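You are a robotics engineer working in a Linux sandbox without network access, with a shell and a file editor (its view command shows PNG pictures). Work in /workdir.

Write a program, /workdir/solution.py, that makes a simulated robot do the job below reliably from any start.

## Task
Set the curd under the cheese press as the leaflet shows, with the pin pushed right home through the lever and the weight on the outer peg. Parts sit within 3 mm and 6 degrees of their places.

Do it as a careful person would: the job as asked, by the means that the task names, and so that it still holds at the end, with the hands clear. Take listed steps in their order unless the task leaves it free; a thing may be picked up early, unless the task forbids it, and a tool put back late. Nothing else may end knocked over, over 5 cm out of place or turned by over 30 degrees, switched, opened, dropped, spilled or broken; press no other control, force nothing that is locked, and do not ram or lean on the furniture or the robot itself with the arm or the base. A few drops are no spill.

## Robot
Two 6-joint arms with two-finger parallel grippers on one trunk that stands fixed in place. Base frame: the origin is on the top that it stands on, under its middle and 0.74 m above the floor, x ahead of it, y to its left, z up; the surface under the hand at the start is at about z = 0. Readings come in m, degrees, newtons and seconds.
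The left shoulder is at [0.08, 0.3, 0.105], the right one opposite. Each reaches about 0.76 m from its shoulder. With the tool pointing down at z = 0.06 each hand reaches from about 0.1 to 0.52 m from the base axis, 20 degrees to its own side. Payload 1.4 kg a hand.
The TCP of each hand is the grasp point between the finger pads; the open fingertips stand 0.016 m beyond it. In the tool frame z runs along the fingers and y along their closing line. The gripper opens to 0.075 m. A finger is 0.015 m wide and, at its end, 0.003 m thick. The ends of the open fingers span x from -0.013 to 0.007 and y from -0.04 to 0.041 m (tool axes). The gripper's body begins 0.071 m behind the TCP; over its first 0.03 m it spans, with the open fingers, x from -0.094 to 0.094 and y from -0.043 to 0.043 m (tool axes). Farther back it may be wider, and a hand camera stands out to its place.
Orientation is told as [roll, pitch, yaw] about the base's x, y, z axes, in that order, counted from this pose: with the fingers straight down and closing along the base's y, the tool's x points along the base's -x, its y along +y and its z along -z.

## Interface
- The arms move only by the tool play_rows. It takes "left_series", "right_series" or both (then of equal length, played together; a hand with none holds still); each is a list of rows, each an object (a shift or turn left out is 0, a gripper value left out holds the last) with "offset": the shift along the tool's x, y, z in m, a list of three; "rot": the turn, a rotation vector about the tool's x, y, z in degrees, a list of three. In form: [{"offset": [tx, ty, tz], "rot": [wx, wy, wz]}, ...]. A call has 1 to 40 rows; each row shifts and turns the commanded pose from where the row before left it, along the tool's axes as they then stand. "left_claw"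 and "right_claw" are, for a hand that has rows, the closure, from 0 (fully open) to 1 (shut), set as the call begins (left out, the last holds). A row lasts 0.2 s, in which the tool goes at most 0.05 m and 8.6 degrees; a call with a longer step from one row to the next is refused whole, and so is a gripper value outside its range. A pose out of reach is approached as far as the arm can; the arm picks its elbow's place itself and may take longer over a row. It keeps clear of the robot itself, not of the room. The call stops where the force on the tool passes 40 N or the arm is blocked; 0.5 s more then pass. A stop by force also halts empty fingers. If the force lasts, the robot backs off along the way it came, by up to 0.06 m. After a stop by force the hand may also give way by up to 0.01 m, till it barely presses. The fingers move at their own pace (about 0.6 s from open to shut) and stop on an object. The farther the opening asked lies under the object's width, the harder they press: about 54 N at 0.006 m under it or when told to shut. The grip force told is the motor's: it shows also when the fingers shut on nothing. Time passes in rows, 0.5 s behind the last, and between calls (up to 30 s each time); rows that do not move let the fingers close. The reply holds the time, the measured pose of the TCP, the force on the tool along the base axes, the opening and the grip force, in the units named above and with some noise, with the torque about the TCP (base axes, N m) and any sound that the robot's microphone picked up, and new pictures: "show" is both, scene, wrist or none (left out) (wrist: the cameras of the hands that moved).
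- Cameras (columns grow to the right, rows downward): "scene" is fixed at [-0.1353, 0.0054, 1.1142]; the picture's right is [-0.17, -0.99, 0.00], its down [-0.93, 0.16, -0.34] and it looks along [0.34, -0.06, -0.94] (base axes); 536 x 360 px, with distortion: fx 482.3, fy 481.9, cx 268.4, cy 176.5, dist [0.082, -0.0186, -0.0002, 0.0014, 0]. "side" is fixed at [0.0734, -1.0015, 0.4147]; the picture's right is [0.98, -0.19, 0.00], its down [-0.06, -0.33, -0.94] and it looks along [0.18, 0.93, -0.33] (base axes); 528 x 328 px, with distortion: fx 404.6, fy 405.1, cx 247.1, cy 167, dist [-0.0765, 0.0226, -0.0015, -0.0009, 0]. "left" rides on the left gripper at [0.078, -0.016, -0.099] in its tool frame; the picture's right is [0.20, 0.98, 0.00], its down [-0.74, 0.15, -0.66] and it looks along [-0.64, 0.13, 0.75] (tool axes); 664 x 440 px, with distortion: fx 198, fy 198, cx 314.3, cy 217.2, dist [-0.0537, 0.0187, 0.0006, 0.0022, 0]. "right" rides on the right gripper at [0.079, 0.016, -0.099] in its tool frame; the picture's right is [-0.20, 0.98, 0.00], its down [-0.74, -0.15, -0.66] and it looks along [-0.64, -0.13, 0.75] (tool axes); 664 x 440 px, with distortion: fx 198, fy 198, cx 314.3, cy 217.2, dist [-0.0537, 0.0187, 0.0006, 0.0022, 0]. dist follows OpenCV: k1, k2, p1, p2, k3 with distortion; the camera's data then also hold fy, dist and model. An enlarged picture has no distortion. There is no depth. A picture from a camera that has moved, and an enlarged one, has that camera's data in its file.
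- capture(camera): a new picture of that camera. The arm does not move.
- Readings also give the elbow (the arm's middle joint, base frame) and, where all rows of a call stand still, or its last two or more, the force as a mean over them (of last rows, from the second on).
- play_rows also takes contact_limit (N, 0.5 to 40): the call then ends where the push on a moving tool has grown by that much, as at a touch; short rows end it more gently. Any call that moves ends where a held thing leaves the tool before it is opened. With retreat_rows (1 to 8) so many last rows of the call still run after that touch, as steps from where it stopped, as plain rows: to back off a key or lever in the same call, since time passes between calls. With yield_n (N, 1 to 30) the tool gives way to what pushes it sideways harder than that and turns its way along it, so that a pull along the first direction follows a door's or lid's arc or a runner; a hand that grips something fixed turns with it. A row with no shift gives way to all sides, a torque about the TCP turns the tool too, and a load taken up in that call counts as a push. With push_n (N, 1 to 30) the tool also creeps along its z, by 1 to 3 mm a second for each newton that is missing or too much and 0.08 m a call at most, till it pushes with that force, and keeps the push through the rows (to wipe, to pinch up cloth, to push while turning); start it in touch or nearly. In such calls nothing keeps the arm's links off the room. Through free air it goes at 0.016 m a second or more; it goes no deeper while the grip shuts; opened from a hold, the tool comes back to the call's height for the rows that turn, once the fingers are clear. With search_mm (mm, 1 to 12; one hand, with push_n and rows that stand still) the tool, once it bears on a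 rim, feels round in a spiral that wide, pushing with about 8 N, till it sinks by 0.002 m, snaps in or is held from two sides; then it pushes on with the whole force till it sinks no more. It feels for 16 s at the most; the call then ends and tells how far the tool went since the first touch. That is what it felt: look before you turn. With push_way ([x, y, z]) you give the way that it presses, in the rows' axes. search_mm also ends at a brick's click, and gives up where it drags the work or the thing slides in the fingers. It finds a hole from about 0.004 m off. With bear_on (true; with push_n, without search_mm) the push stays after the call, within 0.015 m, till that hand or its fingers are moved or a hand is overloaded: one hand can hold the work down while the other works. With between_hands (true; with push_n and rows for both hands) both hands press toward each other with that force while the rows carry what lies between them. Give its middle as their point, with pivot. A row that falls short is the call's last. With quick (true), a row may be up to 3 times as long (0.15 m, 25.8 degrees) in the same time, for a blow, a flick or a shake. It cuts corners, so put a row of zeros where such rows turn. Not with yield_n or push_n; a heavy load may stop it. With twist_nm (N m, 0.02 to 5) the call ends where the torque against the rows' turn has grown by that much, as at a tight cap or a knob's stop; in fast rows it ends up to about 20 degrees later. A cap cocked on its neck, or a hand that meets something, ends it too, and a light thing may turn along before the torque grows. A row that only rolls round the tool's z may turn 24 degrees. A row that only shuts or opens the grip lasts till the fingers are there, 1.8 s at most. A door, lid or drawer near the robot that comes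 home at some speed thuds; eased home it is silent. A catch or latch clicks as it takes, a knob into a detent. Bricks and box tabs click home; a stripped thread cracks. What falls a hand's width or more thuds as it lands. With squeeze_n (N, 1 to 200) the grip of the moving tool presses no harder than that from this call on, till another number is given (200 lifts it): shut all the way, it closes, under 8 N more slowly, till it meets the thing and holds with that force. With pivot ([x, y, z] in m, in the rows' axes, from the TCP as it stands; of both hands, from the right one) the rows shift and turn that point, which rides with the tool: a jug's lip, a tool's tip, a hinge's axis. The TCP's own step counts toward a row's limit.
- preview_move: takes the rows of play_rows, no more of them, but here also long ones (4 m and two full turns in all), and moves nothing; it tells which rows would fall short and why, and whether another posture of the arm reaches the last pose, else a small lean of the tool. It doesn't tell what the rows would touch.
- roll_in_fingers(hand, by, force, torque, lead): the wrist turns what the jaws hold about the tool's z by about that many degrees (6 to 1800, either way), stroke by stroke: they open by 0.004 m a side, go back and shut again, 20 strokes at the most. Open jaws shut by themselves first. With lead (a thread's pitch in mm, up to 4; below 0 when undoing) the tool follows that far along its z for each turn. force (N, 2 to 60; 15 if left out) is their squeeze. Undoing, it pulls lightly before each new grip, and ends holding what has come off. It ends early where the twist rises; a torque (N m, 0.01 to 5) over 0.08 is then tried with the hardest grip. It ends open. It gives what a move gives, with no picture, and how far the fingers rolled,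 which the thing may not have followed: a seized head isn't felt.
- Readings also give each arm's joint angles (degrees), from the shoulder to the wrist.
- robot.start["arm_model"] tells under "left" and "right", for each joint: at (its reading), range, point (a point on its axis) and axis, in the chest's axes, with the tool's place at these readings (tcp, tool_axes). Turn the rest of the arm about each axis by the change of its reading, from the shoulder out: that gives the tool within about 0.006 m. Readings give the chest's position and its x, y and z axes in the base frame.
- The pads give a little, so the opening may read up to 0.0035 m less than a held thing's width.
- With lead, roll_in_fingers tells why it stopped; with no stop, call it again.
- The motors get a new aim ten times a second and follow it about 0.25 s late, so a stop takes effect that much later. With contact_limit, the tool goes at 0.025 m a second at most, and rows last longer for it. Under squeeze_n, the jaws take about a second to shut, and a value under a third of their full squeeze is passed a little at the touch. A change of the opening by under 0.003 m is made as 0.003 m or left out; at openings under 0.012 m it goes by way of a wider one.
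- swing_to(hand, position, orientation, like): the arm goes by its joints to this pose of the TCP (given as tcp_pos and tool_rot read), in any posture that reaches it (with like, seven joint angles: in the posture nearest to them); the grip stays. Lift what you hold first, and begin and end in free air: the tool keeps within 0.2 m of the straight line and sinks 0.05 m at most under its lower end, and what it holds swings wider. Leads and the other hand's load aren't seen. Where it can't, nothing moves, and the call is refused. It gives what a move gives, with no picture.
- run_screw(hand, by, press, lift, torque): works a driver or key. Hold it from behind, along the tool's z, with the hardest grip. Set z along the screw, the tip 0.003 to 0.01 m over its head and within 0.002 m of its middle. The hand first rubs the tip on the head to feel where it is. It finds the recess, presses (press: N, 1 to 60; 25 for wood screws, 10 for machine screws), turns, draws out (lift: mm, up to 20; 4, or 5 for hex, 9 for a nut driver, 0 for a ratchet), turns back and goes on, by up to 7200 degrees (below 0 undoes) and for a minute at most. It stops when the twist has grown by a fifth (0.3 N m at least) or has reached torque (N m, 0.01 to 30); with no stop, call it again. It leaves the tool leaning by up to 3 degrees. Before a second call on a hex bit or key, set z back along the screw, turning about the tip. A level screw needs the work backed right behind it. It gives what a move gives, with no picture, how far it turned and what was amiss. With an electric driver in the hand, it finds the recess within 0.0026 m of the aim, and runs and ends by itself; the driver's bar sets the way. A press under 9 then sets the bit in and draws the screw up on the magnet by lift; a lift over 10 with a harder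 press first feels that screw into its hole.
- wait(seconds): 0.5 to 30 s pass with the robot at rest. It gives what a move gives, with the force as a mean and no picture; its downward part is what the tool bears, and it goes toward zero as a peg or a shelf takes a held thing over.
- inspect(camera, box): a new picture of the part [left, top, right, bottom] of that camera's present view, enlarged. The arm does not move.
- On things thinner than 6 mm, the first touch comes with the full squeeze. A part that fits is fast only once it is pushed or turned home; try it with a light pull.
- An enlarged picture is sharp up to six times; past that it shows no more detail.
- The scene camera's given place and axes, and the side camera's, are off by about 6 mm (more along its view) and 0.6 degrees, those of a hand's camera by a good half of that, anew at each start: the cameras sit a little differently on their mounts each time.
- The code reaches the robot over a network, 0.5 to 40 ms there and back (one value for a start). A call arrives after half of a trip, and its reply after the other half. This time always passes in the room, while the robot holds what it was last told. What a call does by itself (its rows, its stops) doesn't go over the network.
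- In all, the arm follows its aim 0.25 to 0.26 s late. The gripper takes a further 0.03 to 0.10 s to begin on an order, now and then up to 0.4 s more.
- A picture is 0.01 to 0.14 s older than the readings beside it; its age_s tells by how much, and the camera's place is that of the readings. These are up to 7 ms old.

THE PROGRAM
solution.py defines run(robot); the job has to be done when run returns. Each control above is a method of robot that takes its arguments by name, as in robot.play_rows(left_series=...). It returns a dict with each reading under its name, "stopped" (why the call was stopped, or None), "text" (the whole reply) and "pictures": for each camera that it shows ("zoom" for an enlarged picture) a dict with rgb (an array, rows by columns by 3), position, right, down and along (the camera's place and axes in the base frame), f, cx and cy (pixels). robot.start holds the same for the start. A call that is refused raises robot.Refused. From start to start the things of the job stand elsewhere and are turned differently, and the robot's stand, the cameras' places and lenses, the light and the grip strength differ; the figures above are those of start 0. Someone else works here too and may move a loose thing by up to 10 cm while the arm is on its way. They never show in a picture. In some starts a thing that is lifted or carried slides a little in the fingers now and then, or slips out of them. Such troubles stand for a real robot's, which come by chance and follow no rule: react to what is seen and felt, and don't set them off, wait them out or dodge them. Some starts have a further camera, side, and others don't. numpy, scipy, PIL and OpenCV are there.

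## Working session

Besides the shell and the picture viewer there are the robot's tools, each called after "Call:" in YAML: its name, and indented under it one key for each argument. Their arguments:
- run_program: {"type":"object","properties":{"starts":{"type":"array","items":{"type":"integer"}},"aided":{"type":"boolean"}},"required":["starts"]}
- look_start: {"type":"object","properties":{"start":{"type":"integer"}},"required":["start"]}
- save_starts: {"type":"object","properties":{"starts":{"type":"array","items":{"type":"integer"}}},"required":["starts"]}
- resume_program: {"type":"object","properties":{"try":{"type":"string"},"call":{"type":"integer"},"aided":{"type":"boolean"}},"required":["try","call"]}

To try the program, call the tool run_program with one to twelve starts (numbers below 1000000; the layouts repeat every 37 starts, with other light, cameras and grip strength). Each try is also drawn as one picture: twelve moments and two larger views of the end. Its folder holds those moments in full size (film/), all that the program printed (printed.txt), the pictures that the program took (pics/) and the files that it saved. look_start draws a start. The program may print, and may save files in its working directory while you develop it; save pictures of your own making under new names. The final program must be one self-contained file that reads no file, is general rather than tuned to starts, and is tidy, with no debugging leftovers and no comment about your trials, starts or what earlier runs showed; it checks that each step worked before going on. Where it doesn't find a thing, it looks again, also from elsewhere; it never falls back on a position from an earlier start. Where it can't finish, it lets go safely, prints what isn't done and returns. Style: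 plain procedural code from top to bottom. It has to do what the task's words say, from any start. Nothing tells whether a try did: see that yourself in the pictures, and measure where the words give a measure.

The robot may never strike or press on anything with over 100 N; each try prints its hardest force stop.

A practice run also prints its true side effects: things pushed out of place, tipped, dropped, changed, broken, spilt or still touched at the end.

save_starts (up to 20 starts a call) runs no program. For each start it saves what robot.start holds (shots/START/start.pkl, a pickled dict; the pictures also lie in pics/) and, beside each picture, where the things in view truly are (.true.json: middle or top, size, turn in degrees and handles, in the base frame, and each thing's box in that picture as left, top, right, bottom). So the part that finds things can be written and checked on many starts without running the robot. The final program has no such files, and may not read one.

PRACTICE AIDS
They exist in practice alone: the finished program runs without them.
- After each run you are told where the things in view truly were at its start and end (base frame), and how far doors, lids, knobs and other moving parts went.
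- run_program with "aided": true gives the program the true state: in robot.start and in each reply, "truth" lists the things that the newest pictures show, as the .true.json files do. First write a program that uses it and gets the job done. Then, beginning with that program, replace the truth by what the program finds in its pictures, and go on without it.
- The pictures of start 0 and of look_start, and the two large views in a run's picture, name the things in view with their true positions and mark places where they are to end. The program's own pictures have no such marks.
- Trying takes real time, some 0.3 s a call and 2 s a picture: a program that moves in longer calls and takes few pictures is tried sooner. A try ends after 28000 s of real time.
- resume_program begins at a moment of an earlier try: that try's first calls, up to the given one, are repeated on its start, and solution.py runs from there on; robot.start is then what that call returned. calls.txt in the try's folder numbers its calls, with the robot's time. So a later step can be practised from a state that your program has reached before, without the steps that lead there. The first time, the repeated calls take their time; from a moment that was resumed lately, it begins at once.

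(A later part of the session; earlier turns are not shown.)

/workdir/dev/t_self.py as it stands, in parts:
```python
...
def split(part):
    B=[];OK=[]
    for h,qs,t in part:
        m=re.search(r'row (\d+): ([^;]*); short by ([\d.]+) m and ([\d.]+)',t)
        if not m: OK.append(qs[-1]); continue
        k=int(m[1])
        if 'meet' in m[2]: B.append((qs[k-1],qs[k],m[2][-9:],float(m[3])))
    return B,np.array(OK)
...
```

```bash
cd /workdir; cat src/j_steps.py src/y_debug.py
```

```text
# ---------------------------------------------------------------- the steps

def approach(cell, arm, name, spot):
    """Bring the open hand close over a part, looking at it on the way. Gives the tool pose for taking it."""
    set_fingers(cell, arm, min(arm["gap"], opening(PARTS[name]["holds"][1][0])))
    if name == "lever":
        for posture in viewpoints(cell, arm, name, cell["things"][name]):
            travel(cell, arm, posture)
            if look_again(cell, arm, name):
                break
    for looks in range(8):
        there = looks > 0 and look_again(cell, arm, name)
        route, arm["width"] = plan_take(cell, arm, name, spot, looks > 0)
        close = route[0] @ shift(-0.035 * Z)
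        if there and miss(tool_pose(arm), close) < 10 * MM:
            set_fingers(cell, arm, opening(arm["width"]))
            settle(cell, arm, close, 0.8 * MM)
            return route[0]
        if there and miss(tool_pose(arm), route[-1]) < 20 * MM:
            set_fingers(cell, arm, opening(arm["width"]))
            settle(cell, arm, close, 2 * MM)
        else:
            travel(cell, arm, posture_for(arm, route[-1]))
            set_fingers(cell, arm, opening(arm["width"]))
    raise Trouble(f"the {name} is never where it is expected")


def take(cell, arm, name, spot):
    make_way(cell, arm)
    checkpoint(cell, name)  #dbg
    tool = approach(cell, arm, name, spot)
    if feel_to(cell, arm, tool, 14, 0.005) < 4 * MM:
        set_fingers(cell, arm, 0, PARTS[name]["squeeze"])
    say("closed", name, arm["gap"], np.round(gap_between(tool_pose(arm), tool) * UNITS, 1))  #dbg
    if not holding(arm):
        set_fingers(cell, arm, opening(arm["width"]))
        withdraw(cell, arm)
        raise Trouble(f"the fingers did not close on the {name} as they should")
    grip = inverse(tool_pose(arm)) @ cell["things"].pop(name)
    grip[1, 3] = (inverse(tool) @ tool_pose(arm) @ grip)[1, 3]
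    arm.update(held=name, grip=grip, load=PARTS[name]["mass"])
    cell["doubted"] = None
    expect_free(cell, glide(cell, arm, shift(0.04 * Z) @ tool, 0.008))
    check_grip(cell, arm)


def check_grip(cell, arm):
    if not measure_grip(cell, arm):
        raise Trouble(f"the {arm['held']} is not in the fingers as it should be")


def least_turn(name, frame, grip, tool):
    """The tool pose that gives a part this pose, but for its spin, with the least turn from the given one."""
    tools = frame @ turn(2, np.arange(0, 0.1 if name == "lever" else 360, 0.25) * DEG) @ grip
    return tools[(tools[:, :3, :3] * tool[:3, :3]).sum((1, 2)).argmax()]


def has_shifted(arm, grip):
    return miss(inverse(arm["grip"]), inverse(grip)) > 12 * MM


def let_go(cell, arm):
    cell["things"][arm["held"]] = tool_pose(arm) @ arm["grip"]
    set_fingers(cell, arm, opening(arm["width"]))
    arm.update(held=None, load=0)
    withdraw(cell, arm)


def carry_to_spot(cell, arm, wanted):
    """Bring the held part over the wanted spot if that can be, else over the best other one.

    Gives that spot, and the angle by which the table will have to swing the part in the fingers.
    """
    name, frame = arm["held"], tool_pose(arm) @ arm["grip"]
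    options = [] if wanted is None else [(3, wanted)]
    for bonus, lies in ((0, steady_lies(name)), (-2, side_lies(name, frame))):
        options += [(bonus, spot) for spot in free_spots(cell, name, lies, frame[:3, 3])[:40]] if lies else []
    swings = span(30, 15) * DEG
    rated = [on_table_ratings(cell, arm, name, spot, *held_grips(arm, swings)) for _, spot in options]
    ratings, routes = [np.concatenate(column) for column in zip(*rated)]
    bonuses = np.concatenate([bonus - 2 * np.linalg.norm(spot[:3, 3] - frame[:3, 3]) - 12 * abs(swings) for bonus, spot in options])
    best = best_agreed(cell, arm, ratings + bonuses[:, None], routes)
    if best is None:
        raise Trouble(f"there is no place to put the {name} down")
    travel(cell, arm, posture_for(arm, above_table(arm, arm["aim"], 0.035)))
    return options[best[0] // len(swings)][1], swings[best[0] % len(swings)]


def above_table(arm, tool, height):
    return shift((height - carry(tool @ arm["grip"], BODIES[arm["held"]]["skin"])[:, 2].min()) * Z) @ tool


def set_down(cell, arm, spot):
    for _ in range(3):
        grip = arm["grip"]
        spot, swing = carry_to_spot(cell, arm, spot)
        measure_grip(cell, arm)
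        if not has_shifted(arm, grip):
            break
    tool = least_turn(arm["held"], spot, inverse(arm["grip"]) @ swung(swing), arm["aim"])
    settle(cell, arm, above_table(arm, tool, 0.012), 1.5 * MM)
    feel_to(cell, arm, shift(-0.5 * MM * Z) @ tool, 8)
    arm["grip"] = swung(-swing) @ arm["grip"]
    let_go(cell, arm)
    cell["relays"] += 1


def carry_to_seat(cell, arm, name):
    """Bring the held part before its seat, making sure on the way that it has not shifted in the fingers. Gives the way in."""
    for _ in range(4):
        ratings, routes = seat_ratings(cell, arm, name, *held_grips(arm))
        grip, best = arm["grip"], best_agreed(cell, arm, ratings, routes)
        if best is None:
            break
        travel(cell, arm, posture_for(arm, routes[best][-2]))
        check_grip(cell, arm)
        if not has_shifted(arm, grip):
            hover = backed_out(name, seat_of(cell, name), PARTS[name]["entry"] + HOVER)[best[1]]
            expect_free(cell, glide(cell, arm, least_turn(name, hover, inverse(arm["grip"]), arm["aim"])))
            return best[1]
    raise Trouble(f"the {name} cannot be put in as it is held")


def slide_in(cell, arm, name, seat, way, aside):
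    """Line the held part up with its seat and slide it in, watching it in the fingers. Tells if it got there; if not, it is drawn back."""
    entry, out, grip = PARTS[name]["entry"], way_out(name, seat), inverse(arm["grip"])
    sight = seat[:3, 3] + entry * out - (tool_pose(arm) @ camera_mount(arm))[:3, 3]
    seat = shift(aside * (seat[:3, 1] if name == "lever" else unit(sight - out * (sight @ out)))) @ seat
    # The lever comes down clear of the fork's back wall, and goes up to that wall at the bottom.
    clear = shift(4 * MM * seat[:3, 0] * (name == "lever")) @ seat
    stops = [(clear, entry - 11 * MM)] * (name in ("lever", "pin")) + [(seat, held_back(name, grip[None])[0])]

    def tool_at(frame, stretch):
        return least_turn(name, backed_out(name, frame, stretch)[way], grip, arm["aim"])

    settle(cell, arm, tool_at(clear, entry + 4 * MM), 0.5 * MM)
    inside = False
    try:
        if name == "lever":  # should its nose bear on a cheek of the fork, a sweep to both sides lets it drop in
            for sweep in (0, 4, -4, 0):
                glide(cell, arm, tool_at(clear @ shift(sweep * MM * Y), entry - 5 * MM), 0.003)
        for frame, stretch in stops:
            if name == "lever" and frame is seat:
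                feel_to(cell, arm, tool_at(clear, 3 * MM), 12)
                glide(cell, arm, tool_at(seat, 3 * MM), 0.002, contact_limit=12)
            feel_to(cell, arm, tool_at(frame, stretch), 20 if name == "pin" else 12)
            measure_grip(cell, arm)
            height, beside, tilt = seat_error(name, backed_out(name, seat, stretch)[way], tool_pose(arm) @ arm["grip"])
            say("inside", name, np.round([height * 1000, beside * 1000, tilt / DEG], 1))  #dbg
            inside = height < (9 * MM if name in ("curd", "pin") and frame is seat else 4.5 * MM) and beside < 8 * MM and tilt < 8 * DEG
            if not inside:
                break
    finally:
        if not inside:
            glide(cell, arm, tool_at(clear, entry + HOVER), 0.008)
    return inside


def load_lever(cell, arm, seat):
    """With the weight on its peg, swing the lever into line with the press, and go down with it until it bears the weight."""
    for share in (-0.4, -0.3, 0, 0.5, 1):
        glide(cell, arm, least_turn("weight", seat @ twist(share * SAG), inverse(arm["grip"]), arm["aim"]), 0.002, contact_limit=12)
        say("load", np.round(untwist(inverse(seat) @ tool_pose(arm) @ arm["grip"]) * UNITS, 1), arm["force"])  #dbg


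def put_in(cell, arm, name):
    """Carry the held part to its seat, line it up by sight, slide it in and let go."""
    way, grip = carry_to_seat(cell, arm, name), arm["grip"]
    for aside in (0, 0, 2.5, -2.5, 0, 5, -5):
        offset, doubt = press_offset(cell, arm)
        seat = sight_host(cell, arm, PARTS[name]["host"], offset, doubt) @ PARTS[name]["seat"]
        check_grip(cell, arm)
        if has_shifted(arm, grip):
            way, grip = carry_to_seat(cell, arm, name), arm["grip"]
        elif slide_in(cell, arm, name, seat, way, aside * MM):
            if name == "weight":
                load_lever(cell, arm, offset @ seat_of(cell, name))
            return let_go(cell, arm)
    cell["upset"] = True
    raise Trouble(f"the {name} does not go in")


def push_pin(cell, arm, force):
    """Push the pin's head up to the post with the shut fingertips."""
    seat = seat_of(cell, "pin")
    out, tools = way_out("pin", seat), seat @ SPINS["pin"] @ PUSHES[:, None]
    back = seat_error("pin", seat, cell["things"]["pin"])[0] + 0.02
    routes = np.stack([shift(out * step) @ tools for step in (-0.005, back / 2, back)], 2)
    ratings = rate_routes(cell, arm, "pin", routes, tools[..., 2, 2] < 0.3, np.zeros(len(tools))) - 3 * miss(tools, tool_pose(arm))
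    set_fingers(cell, arm, 0)
    best = best_agreed(cell, arm, ratings, routes)
    if best is None:
        raise Trouble("the pin's head is out of reach")
    travel(cell, arm, posture_for(arm, routes[best][-1]))
    tool = press_offset(cell, arm)[0] @ tools[best]
    settle(cell, arm, shift(out * (back - 0.008)) @ tool, MM)
    stopped = glide(cell, arm, shift(-0.018 * out) @ tool, 0.002, contact_limit=force)
    say("push", np.round(gap_between(tool_pose(arm), tool) * UNITS, 1), arm["force"], stopped and stopped[:90])  #dbg
    glide(cell, arm, shift(out * 0.03) @ tool, 0.008)
    cell["things"]["pin"] = seat


def is_seated(cell, arm, name):
    """Look whether a part sits in its place."""
    sight_placed(cell, arm, name)
    if name not in cell["things"]:
        return False
    height, beside, tilt = seat_error(name, seat_of(cell, name), cell["things"][name])
    say("seated", name, np.round([height * 1000, beside * 1000, tilt / DEG], 1))  #dbg
    highest = height + tilt * (0 if name in ("curd", "pin") else min(BODIES[name]["size"], 0.05))
    return height > -8 * MM and highest < (1.4 if name == "pin" else 3.5) * MM and beside < 4 * MM and tilt < 8 * DEG


def review(cell, arm):
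    """Look at the topmost fitted part, from a second side if need be; while it is amiss, take it off the list."""
    while cell["fitted"]:
        name = cell["fitted"][-1]
        seat = seat_of(cell, name)
        for posture in viewpoints(cell, arm, name, seat):
            travel(cell, arm, posture)
            if is_seated(cell, arm, name):
                if name == "lever":  # the fork and the rod hold it more closely than one view can tell
                    cell["things"][name] = seat
                return
        cell["doubted"] = cell["fitted"].pop()
        cell["lost at"] = seat[:3, 3] * (1, 1, 0)


def pin_in_hole(cell):
    height, beside, tilt = seat_error("pin", seat_of(cell, "pin"), cell["things"]["pin"])
    return height < 0.04 and beside < 6 * MM and tilt < 12 * DEG


def clear_for_lever(cell):
    """Move the pin or the weight aside if the fitted lever would be in the way of taking it. Tells if one was moved."""
    later = dict(cell, things=dict(cell["things"], lever=seat_of(cell, "lever")),
                 walls=cell["walls"] + placed(BODIES["lever"]["solids"], cell["things"]["lever"]))
    for name in ("pin", "weight"):
        if name in cell["things"] and cell["relays"] < 3:
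            arm, spot = choose_move(cell, name, later)
            if spot is not None:
                take(cell, arm, name, spot)
                set_down(cell, arm, spot)
                return True
    return False


def next_part(cell):
    return next((name for name in PARTS if name not in cell["fitted"]), None)


def next_step(cell):
    """Bring the next part to its seat, or a part to where it can be better taken from."""
    name = next_part(cell)
    say("=====", name)  #dbg
    if name not in cell["things"]:
        survey(cell)
    if name not in cell["things"]:
        look_around(cell, name)
    if name == "lever" and clear_for_lever(cell):
        return
    if name == "pin" and pin_in_hole(cell):
        arm = min(ready_arms(cell), key=parked)
        push_pin(cell, arm, 35)
    else:
        arm, spot = choose_move(cell, name, cell)
        if arm is None:
            cell["lost at"] = cell["things"].pop(name)[:3, 3] * (1, 1, 0)
            look_around(cell, name)
            raise Trouble(f"the {name} cannot be taken as it lies")
        take(cell, arm, name, spot)
        if spot is not None:
            return set_down(cell, arm, spot)
        put_in(cell, arm, name)
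        if name == "pin":
            push_pin(cell, arm, 20)
    cell["fitted"].append(name)
    cell["upset"] = True
    review(cell, arm)
    cell["upset"] = False
    if name not in cell["fitted"]:
        raise Trouble(f"the {name} does not sit right")
    cell["relays"] = 0


def recover(cell):
    """After a trouble: empty the hands, and check the press if it may have been disturbed or a lost part may be in its seat."""
    for arm in cell["arms"].values():
        name = arm["held"]
        if name:
            set_fingers(cell, arm, 0, PARTS[name]["squeeze"])
        if name and holding(arm):
            set_down(cell, arm, None)
        elif name:
            arm.update(held=None, load=0)
            cell.update({"upset": True, "lost at": tool_pose(arm)[:3, 3] * (1, 1, 0)})
            cell["empty"].pop(name, None)
            if name == next_part(cell) and miss(tool_pose(arm) @ arm["grip"] @ SPINS[name], seat_of(cell, name)).min() < 0.15:
                cell["doubted"] = name
    if cell["doubted"] and cell["doubted"] == next_part(cell) and cell["doubted"] not in cell["things"]:
        cell["fitted"].append(cell["doubted"])
        cell["upset"] = True
    if cell["upset"] and ready_arms(cell):
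        arm = min(ready_arms(cell), key=parked)
        make_way(cell, arm)
        review(cell, arm)
    cell["upset"] = False


def set_up(robot):
    arms = {hand: dict(hand=hand, errors=USUAL_ERRORS, calibrated=False, sightings=[], tones=[], held=None, load=0, aim=None, shunned=[])
            for hand in HANDS}
    cell = {"robot": robot, "arms": arms, "scene": camera_pose(robot.start["pictures"]["scene"]), "dice": np.random.default_rng(0),
            "things": {}, "walls": [], "fitted": [], "empty": {}, "lost at": 0.3 * X, "doubted": None, "relays": 0, "upset": False}
    note_readings(cell, robot.start)
    for arm in arms.values():
        play_joints(cell, arm, [lift_toward_ready(arm["q"], 1), READY])
    return cell


def get_bearings(cell):
    """Find the things and calibrate the arms, as far as that is not yet done."""
    if "press" not in cell["things"]:
        survey(cell)
    for arm in reversed(cell["arms"].values()):
        if not arm["sightings"]:
            make_way(cell, arm)
            calibrate(cell, arm)


def note_trouble(cell, trouble):
    """Tell of a trouble, and make the poses that led to it less attractive."""
    say("TROUBLE", trouble, "" if isinstance(trouble, Trouble) else __import__("traceback").format_exc())  #dbg
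    print("Trouble:", trouble)
    for arm in cell["arms"].values():
        if arm["aim"] is not None:
            arm["shunned"].append((arm["aim"], 25 * MM, 0.7))
        arm["aim"] = None


def finish(cell):
    """Let go of whatever is still held, as low as it goes, and take the hands clear."""
    for arm in cell["arms"].values():
        try:
            if arm["held"]:
                feel_to(cell, arm, shift(-tool_pose(arm)[2, 3] * Z) @ tool_pose(arm), 8)
                let_go(cell, arm)
            park(cell, arm)
        except (Trouble, ValueError, cell["robot"].Refused) as trouble:
            note_trouble(cell, trouble)


def run(robot):
    cell = set_up(robot) if not RESUME else resume(robot)
    cell["robot"] = Counted(robot) if not RESUME else cell["robot"]  #dbg
    attempts = [0] * (len(PARTS) + 1)
    while attempts[len(cell["fitted"])] < 12:
        attempts[len(cell["fitted"])] += 1
        try:
            recover(cell)
            get_bearings(cell)
            if next_part(cell) is None:
                break
            next_step(cell)
        except (Trouble, ValueError, robot.Refused) as trouble:
            note_trouble(cell, trouble)
    finish(cell)
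    say("END", cell["fitted"])  #dbg
    missing = [name for name in PARTS if name not in cell["fitted"]]
    print("Not done: " + ", ".join(missing) if missing else "The curd is under the press.")


import pickle, time  #dbg
UNITS = np.array([1e3] * 3 + [1 / DEG] * 3)  #dbg
SNAPS = [0]  #dbg
np.set_printoptions(suppress=True, linewidth=200)  #dbg
def say(*a):  #dbg
    with open("log.txt", "a") as f: print(*a, file=f)  #dbg
def snap(tag, view, things, **more):  #dbg
    SNAPS[0] += 1  #dbg
    pickle.dump(dict({k: view[k] for k in ("rgb", "f", "centre", "at", "hiders")}, ref=view["log"].mean((0, 1)), tone=view["tone"].mean((0, 1)), things=dict(things), **more), open(f"v{SNAPS[0]:03d}_{tag}.pkl", "wb"))  #dbg
    say(f"[v{SNAPS[0]:03d}_{tag}]")  #dbg
import glob  #dbg
class Counted:  #dbg
    def __init__(s, r, n=0): s.r = r; s.n = n; s.start = r.start; s.Refused = r.Refused  #dbg
    def __getattr__(s, k):  #dbg
        def f(**a):  #dbg
            out = getattr(s.r, k)(**a); s.n += 1  #dbg
            if k == "preview_move": return out  #dbg
            t = [l for l in out["text"].split("\n") if not l.startswith(("left_", "right_", "chest", "t:", "left joints", "right joints")) and "cx and cy" not in l]  #dbg
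            if t and "changed by as much" not in t[0]: say("TEXT", s.n + 2, k, t)  #dbg
            return out  #dbg
        return f  #dbg
def checkpoint(cell, tag):  #dbg
    n = cell["robot"].n + 2  #dbg
    pickle.dump(dict({k: v for k, v in cell.items() if k != "robot"}, start=cell["robot"].start, n=n - 2), open(f"cp{n:03d}_{tag}.pkl", "wb")); say("checkpoint", n, tag)  #dbg
def resume(robot):  #dbg
    cell = min((pickle.load(open(f, "rb")) for p in RESUME.split() for f in glob.glob("/workdir/runs/" + p)), key=lambda c: sum(miss(c["arms"][h]["read"], read_tool(robot.start, h)) for h in HANDS if h + "_tcp_pos" in robot.start))  #dbg
    cell["robot"] = Counted(robot, cell.pop("n")); cell["robot"].start = cell.pop("start"); note_readings(cell, robot.start)  #dbg
    cell.setdefault("doubted", None); return cell  #dbg
```

```bash
cd /workdir; cat dev/lg.sh; ls runs/033_start80 | grep -v pkl; grep -E "=====|host|inside|placed|seated|press |TROUBLE|grip|choose" runs/033_start80/log.txt | cut -c1-160; cat runs/033_start80/printed.txt | tail -40
```

```text
#!/bin/bash
# lg.sh START from-pattern nlines [extra exclude]
d=$(ls -d /workdir/runs/*_start$1 | tail -1); grep -v "misfit\|^calibrate\|^press\|^checkpoint${4:+\\|$4}" $d/log.txt | sed -n "/$2/,\$p" | tr -s ' ' | tr '\n' '|' | sed 's/|\[v\([0-9]*\)_[a-z_ ]*\]/ v\1/g' | tr '|' '\n' | cut -c1-150 | head -${3:-60}
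calls.txt
film
film.png
log.txt
pics
printed.txt
solution.py
===== dish
choose dish [5.05 5.15] 6.65 left None
TROUBLE the dish is not where it was 
===== dish
choose dish [5.08 5.48] 6.98 right None
[v026_grip_dish]
grip dish 0.88 0.88 [-1.3 -1.1 -0.2  0.2  0.   0.1] 0.0042
[v027_grip_dish]
grip dish 0.88 0.88 [-0.  -0.1  0.1 -0.   0.2  0. ] 0.0042
press 0.92 [-1.9  1.5 -0.5  0.2  0.2  0.2]
[v029_grip_dish]
grip dish 0.87 0.87 [-0.  0.  0.  0. -0. -0.] 0.0042
[v030_grip_dish]
grip dish 0.86 0.86 [-0.   0.   0.2 -0.3 -0.   0. ] 0.0042
inside dish [0.6 0.7 0.3]
press 0.84 [-0.1  0.9  0.2  0.1 -0.   0.1]
placed dish True 0.85 [-0.4 -0.9 -0.1  0.1 -0.1 -0. ]
seated dish [-0.1  1.   0.1]
===== mould
choose mould [5.35 5.8 ] 7.3 right None
[v035_grip_mould]
grip mould 0.87 0.87 [ 0.1  0.1 -0.1 -0.1 -0.2  0.1] 0.059
[v036_grip_mould]
grip mould 0.89 0.89 [ 0.   0.  -0.1  0.  -0.1 -0. ] 0.059
press 0.79 [ 0.3 -0.  -0.9  0.   0.1 -0.2]
host dish 0.87 [-0.4  0.4  0.3  0.2 -0.  -0. ]
[v038_host_dish]
[v039_grip_mould]
grip mould 0.89 0.89 [-0.  -0.   0.1  0.   0.1 -0. ] 0.059
[v040_grip_mould]
grip mould 0.89 0.89 [ 0.4  0.1 -0.3 -0.1  0.1  0. ] 0.059
inside mould [1.1 0.9 0.3]
press 0.86 [ 0.3 -0.4 -0.6 -0.   0.1 -0.1]
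placed mould True 0.88 [ 0.7 -0.3  0.7 -0.1  0.1 -0. ]
seated mould [0.7 0.7 0.1]
===== curd
choose curd [5.25 4.2 ] 6.75 left None
[v045_grip_curd]
grip curd 0.94 0.94 [ 0.1 -0.1  0.1 -0.  -0.1 -0.1] 0.0447
[v046_grip_curd]
grip curd 0.94 0.94 [-0.1 -0.   0.1 -0.   0.  -0.1] 0.0447
press 0.78 [-1.6 -0.2 -0.5 -0.   0.1 -0. ]
host mould 0.84 [ 0.2 -0.5 -0.1  0.1  0.1  0. ]
[v048_host_mould]
[v049_grip_curd]
grip curd 0.96 0.96 [-0.  -0.   0.  -0.1 -0.  -0.1] 0.0447
[v050_grip_curd]
grip curd 0.92 0.92 [ 0.3 -0.1 -0.4 -0.1  0.4  0. ] 0.0447
inside curd [0.5 1.8 0.8]
press 0.88 [-0.8  0.2  0.4  0.1  0.  -0.3]
placed curd True 0.99 [-2.1 -1.6  0.2 -0.3 -0.1  0. ]
seated curd [0.2 2.6 0.3]
===== follower
choose follower [5.44 5.84] 7.34 right None
[v055_grip_follower]
grip follower 0.94 0.94 [ 0.2  0.4 -0.3  0.1  0.2 -0.1] 0.0227
[v056_grip_follower]
grip follower 0.96 0.96 [ 0.   0.   0.  -0.2  0.2  0.1] 0.0227
press 0.85 [-0.3  0.5 -0.   0.1  0.1 -0.1]
host mould 0.86 [-0.6  0.7  0.1 -0.1  0.1 -0. ]
[v058_host_mould]
[v059_grip_follower]
grip follower 0.97 0.97 [ 0.   0.  -0.1  0.   0.  -0. ] 0.0227
[v060_grip_follower]
grip follower 0.95 0.95 [-0.   0.   0.1 -0.1 -0.1  0. ] 0.0227
inside follower [0.2 1.4 0.4]
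press 0.86 [-0.4  0.1 -0.4  0.  -0.   0. ]
placed follower True 0.94 [ 0.8 -0.   0.8 -0.5 -0.1  0. ]
seated follower [0.8 0.8 0.6]
===== rod
choose rod [5.78 5.97] 7.47 right None
TROUBLE the rod is not where it was 
===== rod
choose rod [1.65 5.91] 7.41 right None
[v070_grip_rod]
grip rod 0.83 0.83 [-0.4  0.3 -0.9  1.1 -0.2 -0.4] 0.0227
[v071_grip_rod]
grip rod 0.88 0.88 [ 0.1  0.1 -0.1  0.1  0.  -0. ] 0.0227
press 0.89 [-0.7  0.6  0.3  0.1 -0.   0. ]
host follower 0.9 [-0.5  0.7 -0.1 -0.1 -0.1 -0. ]
[v073_host_follower]
[v074_grip_rod]
grip rod 0.86 0.86 [-0.   0.   0.   0.1 -0.  -0. ] 0.0227
[v075_grip_rod]
grip rod 0.88 0.88 [ 0.2  0.  -0.2  0.   0.2 -0. ] 0.0227
inside rod [-1.1  1.9  0.7]
press 0.86 [-0.3  0.4 -0.   0.1 -0.   0.1]
placed rod True 0.89 [ 0.1 -2.1 -0.8  0.2 -0.1 -0. ]
seated rod [-0.8  2.1  0.2]
===== lever
choose pin [-inf -inf] 5.27 right [ 316. -411.   10.   77.   64.  -77.]
[v082_grip_pin]
grip pin 0.85 0.85 [-0.2 -0.1 -0.7  0.   0.3  0. ] 0.0187
[v083_grip_pin]
grip pin 0.82 0.82 [ 0.1  0.  -0.2  0.   0.1  0.1] 0.0187
===== lever
choose pin [-inf 5.15] 7.65 right None
choose weight [-inf 5.82] 8.32 right None
choose lever [-inf 4.62] 7.12 right None
[v087_grip_lever]
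grip lever 0.91 0.91 [-0.  -0.4 -0.8 -0.  -0.1  0.1] 0.0137
[v088_grip_lever]
grip lever 0.92 0.92 [-0.1 -0.  -0.   0.  -0.1 -0. ] 0.0137
press 0.87 [-0.2  0.8 -0.1  0.1  0.1 -0.1]
[v090_grip_lever]
grip lever 0.88 0.88 [-0.   0.  -0.1  0.  -0.  -0. ] 0.0137
[v091_grip_lever]
grip lever 0.88 0.88 [ 0.   0.  -0.  -0.1 -0.  -0. ] 0.0137
inside lever [2.4 3.6 0.7]
[v092_grip_lever]
grip lever 0.91 0.91 [ 0.   0.  -0.  -0.   0.  -0.1] 0.0137
inside lever [0.6 0.2 0.4]
press 0.91 [-0.8  0.7 -0.1  0.1  0.1  0.1]
placed lever True 0.7 [ 0.6  2.3 -1.6 -0.3 -0.4 -1.2]
seated lever [-1.6  2.4  1.3]
===== pin
choose pin [-inf 5.15] 6.65 right None
[v098_grip_pin]
[v099_gripw_pin]
grip pin 0.73 0.67 [-0.5 -0.2 -1.  -0.1 -2.2  0.3] 0.0187
[v100_grip_pin]
grip pin 0.89 0.89 [ 0.5 -0.  -0.7 -0.1 -1.3  0.2] 0.0185
press 0.92 [-0.4  1.   1.3  0.1 -0.   0.1]
[v102_grip_pin]
grip pin 0.92 0.92 [ 0.3  0.1 -0.5  0.  -1.  -0.1] 0.0185
[v103_grip_pin]
grip pin 0.95 0.95 [ 0.6  0.1 -0.8  0.  -0.2 -0. ] 0.0185
inside pin [0.1 1.6 0.5]
[v104_grip_pin]
grip pin 0.85 0.85 [ 0.1 -0.  -0.5  0.  -0.4 -0.1] 0.0185
inside pin [1.4 1.4 1.2]
press 0.82 [-1.1  1.2  0.1  0.1  0.2  0.1]
press 0.83 [ 0.1 -0.3  0.3 -0.   0.  -0. ]
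placed pin True 0.87 [ 0.1  1.2 -0.5  1.6 -0.7 -0. ]
seated pin [0.5 1.2 1.8]
===== weight
choose weight [-inf 5.82] 7.32 right None
[v110_grip_weight]
grip weight 0.99 0.99 [ 0.1  0.2 -0.2 -0.1 -0.1  0.1] 0.0435
[v111_grip_weight]
grip weight 0.95 0.95 [ 0.  -0.   0.  -0.   0.1  0. ] 0.0435
press 0.8 [ 0.1 -0.3  0.   0.1  0.1 -0.1]
host lever 0.66 [ 0.  -0.6 -0.3  0.1 -0.1 -0.2]
[v113_host_lever]
[v114_grip_weight]
grip weight 0.98 0.98 [-0. -0.  0. -0.  0.  0.] 0.0435
[v115_grip_weight]
grip weight 0.95 0.95 [-0.1 -0.   0.1 -0.  -0.   0. ] 0.0435
inside weight [-1.2  0.8  0.4]
press 0.86 [-1.2 -0.   0.1  0.1  0.1 -0. ]
placed weight True 0.95 [-0.2  0.6 -4.5  0.   1.5  0. ]
seated weight [-4.5  0.6  1.5]
Trouble: the dish is not where it was
Trouble: the rod is not where it was
The curd is under the press.
```

```bash
cd /workdir; cat > dev/t_side.py <<'E'
import glob,re,sys,numpy as np
out={}
for f in sorted(sum([glob.glob(f'/workdir/runs/{p}_start*/log.txt') for p in sys.argv[1:]],[])):
    L=open(f).read().split('\n'); last=None; st=None
    for l in L:
        if l.startswith('settle'): st=[float(x) for x in re.findall(r'-?\d+\.?\d*',l)[:6]]
        if l.startswith('feel'): last=[float(x) for x in re.findall(r'-?\d+\.?\d*',l)[:6]]
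        if l.startswith('inside'):
            n=l.split()[1]; out.setdefault(n,[]).append(st[:3]+last[:3]+[float(x) for x in re.findall(r'-?\d+\.?\d*',l)[:3]])
np.set_printoptions(suppress=True,precision=2,linewidth=160)
for n in ('dish','mould','curd','follower','rod'):
    a=np.array(out[n]); print(n,len(a),'mean',a.mean(0),'\n   sd',a.std(0), 'side p50/p90/max',np.percentile(np.hypot(a[:,3],a[:,4]),[50,90,100]))
E
python dev/t_side.py 032 033; sed -n '/===== rod/,/===== lever/p' runs/033_start80/log.txt | tail -32 | cut -c1-170; cat dev/ed.py
```

```text
dish 24 mean [-0.18  0.08 -0.04  0.03 -0.1  -0.73  0.83  0.59  0.28] 
   sd [0.57 0.6  0.78 0.45 0.49 0.49 0.56 0.41 0.29] side p50/p90/max [0.5  1.09 1.5 ]
mould 24 mean [-0.    0.21  0.02  0.16 -0.6  -0.81  0.6   1.05  0.35] 
   sd [0.43 0.65 0.69 0.49 0.57 0.99 0.69 0.49 0.5 ] side p50/p90/max [0.76 1.53 1.98]
curd 24 mean [-0.01 -0.28 -0.17  0.12  0.13  0.13  0.1   1.53  0.55] 
   sd [0.42 0.59 0.71 0.61 0.75 0.74 0.82 0.87 0.24] side p50/p90/max [0.79 1.46 1.61]
follower 23 mean [-0.17  0.07 -0.07  0.28  0.02 -0.57  0.47  0.77  0.28] 
   sd [0.48 0.49 0.66 0.5  0.6  0.69 0.64 0.39 0.12] side p50/p90/max [0.64 1.32 1.56]
rod 23 mean [ 0.02 -0.01  0.05  0.12 -0.04  0.01  0.11  0.96  0.33] 
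   sd [0.33 0.41 0.68 0.68 0.52 0.78 0.78 0.43 0.2 ] side p50/p90/max [0.82 1.2  1.44]
look rod 0.75 [ 0.5  1.1 -1.   0.1 -0.2 -0. ] [ 497.1 -227.5   21. ]
[v068_look_rod]
plan right 5.87 16 [10. 26. 89. 41. -1. -4.] vetoes 0
settle [ 0.7  -0.2  -1.56  0.1  -0.12 -0.08] 1
look rod 0.74 [ 0.  -0.4 -0.4  0.1 -0.1  0. ] [ 497.1 -227.9   20.6]
[v069_look_rod]
plan right 5.89 16 [10. 26. 89. 41. -1. -4.] vetoes 0
settle [ 0.89 -0.02  1.28  0.04 -0.24  0.08] 4
feel [-0.8 -0.6 -1.1  0.1  0.4 -0. ] [5.9 1.2 1.4] None
closed rod 0.0227 [-1.8 -0.7 -2.1  0.1  0.5 -0.1]
[v070_grip_rod]
grip rod 0.83 0.83 [-0.4  0.3 -0.9  1.1 -0.2 -0.4] 0.0227
plan right 2.99 0 [49.  7. 91. 58.  1.  5.] vetoes 0
[v071_grip_rod]
grip rod 0.88 0.88 [ 0.1  0.1 -0.1  0.1  0.  -0. ] 0.0227
press 0.89 [-0.7  0.6  0.3  0.1 -0.   0. ]
[v072_press]
host follower 0.9 [-0.5  0.7 -0.1 -0.1 -0.1 -0. ]
[v073_host_follower]
[v074_grip_rod]
grip rod 0.86 0.86 [-0.   0.   0.   0.1 -0.  -0. ] 0.0227
settle [-0.35 -0.75 -0.37  0.14 -0.01 -0.05] 4
feel [ 1.2  0.2  1.2  0.4 -0.3 -0. ] [4.6 3.2 2.9] None
[v075_grip_rod]
grip rod 0.88 0.88 [ 0.2  0.  -0.2  0.   0.2 -0. ] 0.0227
inside rod [-1.1  1.9  0.7]
press 0.86 [-0.3  0.4 -0.   0.1 -0.   0.1]
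[v076_press]
placed rod True 0.89 [ 0.1 -2.1 -0.8  0.2 -0.1 -0. ]
[v077_on_rod]
seated rod [-0.8  2.1  0.2]
===== lever
def sub(f,a,b,n=1):
    f='/workdir/src/'+f; s=open(f).read(); assert s.count(a)>=1,(f,a); open(f,'w').write(s.replace(a,b) if n==0 else s.replace(a,b,n))
def put(f,name,text):
    """replace top-level def name (up to the next top-level statement) by text"""
    import re
    f='/workdir/src/'+f; s=open(f).read(); a=s.index('\ndef '+name+'(')+1
    m=re.search(r'\n\n\n(?=\S)|\n*\Z',s[a:]); open(f,'w').write(s[:a]+text.strip('\n')+s[a+m.start():] if text.strip() else s[:a]+s[a+m.end():])
```

```bash
cd /workdir; for f in runs/03[23]_start*/log.txt; do echo "$f $(sed -n '/===== curd/,/===== follower/p' $f | grep -E '^(plan|host mould|inside|placed|feel)' | tail -5 | tr -s ' ' | cut -c1-62 | sed 's/vetoes.*//; s/None//' | tr '\n' '|')" | sed 's#runs/##; s#/log.txt##' ; done | cut -c1-300; ls runs/033_start80/film | head -20
```

```text
032_start37 feel [-0.9 2.1 0.8 0.3 0.1 0.3] [-1.3 0.7 2.3] |feel [-0.6 0.7 -0. 0.2 0.1 0. ] [-3.7 -4.1 -4.1] |inside curd [0.3 1.6 0.3]|placed curd [0.46 0.9 0.41] [0.2 4.4 1.3 0.9 1.5 0. ]|placed curd [0.36 0.88 0.41] [ 1.9 2.3 0.6 -0.3 -0.8 -0. ]|
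032_start39 plan right 2.72 0 [ 42. 1. 105. 53. -1. -1.] |host mould 0.64 [ 0. -0.2 -0.1 -0. -0.1 0. ]|feel [ 1. 1. 0.3 0.2 -0.3 0.1] [-0.8 -0.6 -0.2] |inside curd [0.3 3.2 0.8]|placed curd [0.13 0.89 0. ] [ 0.3 1. -0.2 -0.1 -0.1 0.2]|
032_start40 host mould 0.8 [ 0.3 0.2 0.2 -0.2 0. -0. ]|feel [ 1.5 -1.1 -2.2 -0.3 -0.2 0. ] [0.5 0.2 0.2] |feel [-0.6 -0.5 0.4 -0.2 -0.1 -0.1] [-0.4 -1.9 2.5] |inside curd [-0.3 0.7 0.2]|placed curd [0.22 0.9 0.12] [ 0.3 0.9 0.2 0.4 -0.4 -0. ]|
032_start41 placed curd [0.07 0.6 0. ] [ -6.2 -10.1 6.7 -6.6 7.6 -0.1]|placed mould [0.71 0.86 0.81] [ 0.5 0.3 0.3 -0.4 0.1 0. ]|plan right 2.35 16 [ 41. 3. 111. 50. 4. 40.] |plan right 4.65 11 [-18. 21. 107. 70. 8. -19.] |plan right 5.52 16 [ 11. -2. 125. 45. 33. 67.] |
032_start44 plan left 2.11 0 [-68. 27. 75. 58. -36. -63.] |host mould 0.89 [ 0.6 0.2 0. -0. 0.1 0. ]|feel [ 1.3 -0.3 0.8 -0.5 -0.3 0.3] [ 2.5 -6.9 1. ] |inside curd [-0.7 2.3 0.7]|placed curd [0.1 0.9 0. ] [-1.1 0.3 0.4 0.2 -0.6 -0. ]|
032_start45 host mould 0.88 [ 0. 0.2 -0.1 0. -0.1 0. ]|feel [ 0.9 1.4 -1.3 0. -0.2 -0. ] [ 1. -0.2 0.5] |feel [-0.1 -0.5 1.6 0.1 -0.1 -0.2] [ 2.8 -5.1 0.5] |inside curd [-1.4 0.8 0.5]|placed curd [0.11 0.95 0. ] [ 0.2 0.5 0.4 0.2 -0.1 -0. ]|
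032_start46 host mould 0.9 [-0.1 0.3 0.3 -0.1 0.1 -0. ]|feel [ 1.2 1.1 2.4 0.5 -0.2 -0.2] [2.6 3.7 0.2] |feel [ 0.1 1.3 1.1 0.2 -0.1 0.2] [ 2.5 3.7 -2.8] |inside curd [-0.9 2.1 0.6]|placed curd [0.12 0.97 0. ] [ 0.1 0.4 0.6 0.2 -0. -0. ]|
032_start47 plan right 2.71 0 [61. 13. 95. 45. -1. 1.] |host mould 0.89 [ 0.2 0.4 0.1 -0.1 -0. -0. ]|feel [ 0. -0.6 0.2 -0.1 0.1 0. ] [1.9 2.5 1.7] |inside curd [-0.2 0.5 0.2]|placed curd [0.45 0.92 0.43] [-1.1 2.9 1.1 0.2 -0. -0. ]|
032_start48 plan right 2.51 0 [ 41. -25. 138. 15. -4. -5.] |host mould 0.97 [ 0.3 -0.2 -0.1 0. 0. 0. ]|feel [ 1.3 0.7 0.5 0.4 -0.3 -0.3] [-1.1 0. 0.7] |inside curd [-0.6 2.3 0.6]|placed curd [0.37 0.76 0.3 ] [0.2 2.1 1.8 1.9 1. 0. ]|
032_start49 plan right 2.74 0 [ 39. 3. 104. 56. -4. -3.] |host mould 0.85 [-0.3 0.1 -0.2 0. -0.1 0. ]|feel [ 0.1 0.7 -1.2 0.1 0.1 -0.1] [2.8 1.6 1.1] |inside curd [1.6 1.3 0.3]|placed curd [0.12 0.84 0. ] [-0.2 2. -0.1 0.2 0.3 0. ]|
032_start50 plan left 2.08 0 [-51. 20. 81. 65. -1. -8.] |host mould 0.9 [ 0.1 -0.3 -0. 0. -0.1 -0. ]|feel [-0.7 -0.2 0.1 -0.1 0. 0.1] [ 3.7 -4.6 2. ] |inside curd [0.2 0.9 0.5]|placed curd [0.13 0.86 0. ] [ 0.9 0.9 0.5 0.1 -0.5 -0. ]|
032_start51 plan left 2.04 0 [-51. 20. 81. 65. -1. -6.] |host mould 0.89 [ 0.1 -0.1 -0.2 0. 0. 0. ]|feel [-0.6 -0.2 0.9 -0.2 -0.2 -0.1] [ 3.1 -4.5 0.4] |inside curd [-0.8 0.8 0.6]|placed curd [0.16 0.88 0.03] [-0.3 0.6 -0. -0. 0.7 0. ]|
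033_start41 host mould 0.97 [ 0.5 0. -0.1 0. 0. 0. ]|feel [ 1.8 1.7 -2.2 0. 0.1 -0. ] [ 1.4 -0.6 2.9] |feel [-0.3 0.2 1.5 0.1 0.1 -0.3] [ 0.2 -4.7 0.9] |inside curd [-1.4 0.4 0.2]|placed curd True 0.99 [-0.5 -1.1 0.3 -0.1 0.2 -0. ]|
033_start52 plan left 2.72 0 [ 1. -17. 121. 57. -10. -25.] |host mould 0.89 [-0.1 -0.3 -0.4 0. -0. 0. ]|feel [-0.3 -0.1 -1.2 -0.1 -0.1 0. ] [0.8 0.5 1.4] |inside curd [1.6 0.9 0.6]|placed curd True 0.86 [ 0.5 2.3 -0.3 -0.1 -0.4 -0. ]|
033_start53 plan left 2.41 0 [-53. 7. 100. 61. -29. -61.] |host mould 0.91 [ 0.3 0.1 0.1 -0.1 0. -0. ]|feel [ 0.7 -0.8 0.7 -0.4 -0.4 -0.2] [0.2 0.5 0.5] |inside curd [-0.2 2.8 0.8]|placed curd True 0.96 [-2.3 0.9 0.3 -0. -0.3 0. ]|
033_start54 plan right 2.54 0 [52. 19. 85. 58. -3. -8.] |host mould 0.79 [ 0.3 0.5 0.3 0.2 0.1 -0. ]|feel [ 0.5 1.5 0.1 0.3 -0.2 0.1] [1.4 3.4 1.4] |inside curd [0.2 2.6 0.6]|placed curd True 0.73 [ 0.1 0.4 0. 0.4 0.1 -0. ]|
033_start55 host mould 0.9 [ 0.2 -0.3 -0.1 0.1 0. 0. ]|feel [ 2.6 -0.3 -1.2 0. -0.4 0. ] [2.7 1.1 0.7] |feel [ 0. 0.8 -0. 0. -0.4 0.4] [-2.3 0.6 -0.5] |inside curd [0.5 2.6 0.7]|placed curd True 0.93 [ 0.5 0.9 0.3 -0.2 0.3 0. ]|
033_start56 plan right 2.59 0 [56. 14. 92. 39. -5. -1.] |host mould 0.87 [ 0.7 0.2 0.1 -0.1 0.1 -0. ]|feel [ 0.2 -0.2 -0.1 -0.4 -0.1 -0.2] [2.4 2.9 0.9] |inside curd [0.2 0.4 0.3]|placed curd True 0.86 [-1.1 -1.1 -0.1 0.1 -0.1 -0. ]|
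033_start75 host mould 0.97 [-0.1 -0.1 -0. -0.1 -0. -0. ]|feel [-1.6 -1. -4.2 0. 0.2 -0.2] [ 0. -1.3 0.6] |feel [ 0.2 -0.8 -0.2 -0.1 0.2 0. ] [-0.1 0.2 1.7] |inside curd [0.1 1.4 1.1]|placed curd True 0.91 [-0.5 1. 0.5 0.1 -0.2 -0. ]|
033_start76 plan right 2.76 0 [ 42. 1. 106. 53. -1. -1.] |host mould 0.82 [ 0.1 -0.1 0.2 -0.1 -0. -0. ]|feel [-0.2 1.1 -0.2 0.2 -0.3 0.3] [-3.7 -1.6 -0.5] |inside curd [1. 2.8 0.9]|placed curd True 0.9 [ 0.6 1.2 0.8 -0.2 0.1 -0. ]|
033_start77 plan left 2.5 0 [-54. 4. 103. 58. -27. -67.] |host mould 0.86 [ 0.2 0.4 0. -0.2 -0. -0. ]|feel [-1. -0.7 -1. 0.1 -0. -0.2] [-0.9 -1.4 0.5] |inside curd [1.4 0.4 0.5]|placed curd True 0.86 [-0.2 2.2 0.1 -0. -0.2 0. ]|
033_start78 host mould 0.89 [ 0.6 -0.2 0.1 -0. 0.1 0. ]|feel [-1.2 -1.4 -1.3 -0.1 0.2 -0. ] [ 0.1 -3. 0.5] |feel [ 0.1 -0.4 0.2 -0.3 0.2 0.1] [-0.8 5.7 -3. ] |inside curd [-0.2 0.7 0.3]|placed curd True 0.94 [-0.5 -0. 0.1 -0. -0.3 0. ]|
033_start79 plan right 2.72 0 [ 45. -1. 106. 50. 1. 2.] |host mould 0.86 [0.2 0. 0. 0.1 0.1 0. ]|feel [ 0.8 1.4 -1. 0.2 0.2 0. ] [-0.3 0.8 1.2] |inside curd [1.1 1.7 0.3]|placed curd True 0.91 [ 1.5 -0.6 0.3 -0.1 0.2 -0. ]|
033_start80 plan left 2.25 0 [-55. 20. 82. 57. -3. -13.] |host mould 0.84 [ 0.2 -0.5 -0.1 0.1 0.1 0. ]|feel [ 0.3 -0.6 -0.2 -0.3 -0.2 -0.1] [ 4.1 -4.1 0.9] |inside curd [0.5 1.8 0.8]|placed curd True 0.99 [-2.1 -1.6 0.2 -0.3 -0.1 0. ]|
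00_0s.png
01_55s.png
02_76s.png
03_99s.png
04_133s.png
05_168s.png
06_227s.png
07_286s.png
08_359s.png
09_461s.png
10_541s.png
11_657s.png
```

```bash
cd /workdir; grep -H TROUBLE runs/02[4-9]_start*/log.txt runs/03*_start*/log.txt | sed 's#runs/##; s#/log.txt:TROUBLE##' | cut -c1-170; cat dev/x_lev.py
```

```text
024_start14 the follower cannot be taken as planned
024_start5 stopped in row 8 (right hand): the held thing left the tool; the commanded pose is now the measured one
024_start9 the lever cannot be put in as it is held
025_start10 stopped in row 6 (left hand): the held thing left the tool; the commanded pose is now the measured one
025_start16 stopped in row 6 (left hand): the held thing left the tool; the commanded pose is now the measured one
025_start16 stopped in row 5 (right hand): the held thing left the tool; the commanded pose is now the measured one
025_start8 stopped in row 5 (right hand): the held thing left the tool; the commanded pose is now the measured one
032_start39 stopped in row 9 (left hand): the held thing left the tool; the commanded pose is now the measured one 
032_start41 the curd does not sit right 
032_start41 the curd is not where it was 
032_start41 the curd is not where it was 
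032_start41 the curd is not where it was 
032_start41 the curd is nowhere to be seen 
032_start41 the curd is nowhere to be seen 
032_start41 the curd is nowhere to be seen 
032_start41 the curd cannot be taken as it lies 
032_start41 the curd cannot be taken as it lies 
032_start41 the curd is nowhere to be seen 
032_start41 the curd cannot be taken as it lies 
032_start41 the curd cannot be taken as it lies 
032_start44 stopped in row 6 (right hand): the held thing left the tool; the commanded pose is now the measured one 
032_start50 stopped in row 18 (left hand): the held thing left the tool; the commanded pose is now the measured one 
032_start51 the left arm does not get where it should 
033_start52 stopped in row 8 (left hand): the held thing left the tool; the commanded pose is now the measured one 
033_start53 the lever cannot be put in as it is held 
033_start54 stopped in row 4 (right hand): the held thing left the tool; the commanded pose is now the measured one 
033_start80 the dish is not where it was 
033_start80 the rod is not where it was 
_play = play
def play(cell, arm, tools, **options):
    out = _play(cell, arm, tools, **options)
    if cell.get("watch"):
        r = cell["robot"].r.capture(camera=arm["hand"])
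        t = r["truth"]
        t = t["things"] if isinstance(t, dict) else t
        est = tool_pose(arm) @ arm["grip"] if arm["held"] == "weight" else None
        say("TRUTH", [(th["centre"], th["tilt"]) for th in t if th["name"] in ("press lever", "iron weight")], arm["gap"], np.round(untwist(tool_pose(arm))[:3] * 1000, 1),
                    None if est is None else np.round(untwist(est)[:3] * 1000, 1))
    return out
_slide_in = slide_in
def slide_in(cell, arm, name, seat, way, aside):
    cell["watch"] = True
    say("seat", np.round(untwist(seat) * UNITS, 1), np.round(untwist(cell["things"]["press"]) * UNITS, 1))
    return _slide_in(cell, arm, name, seat, way, aside)
def run(robot):
    cell = resume(robot)
    cell["things"]["lever"] = seat_of(cell, "lever")
    next_step(cell)
```

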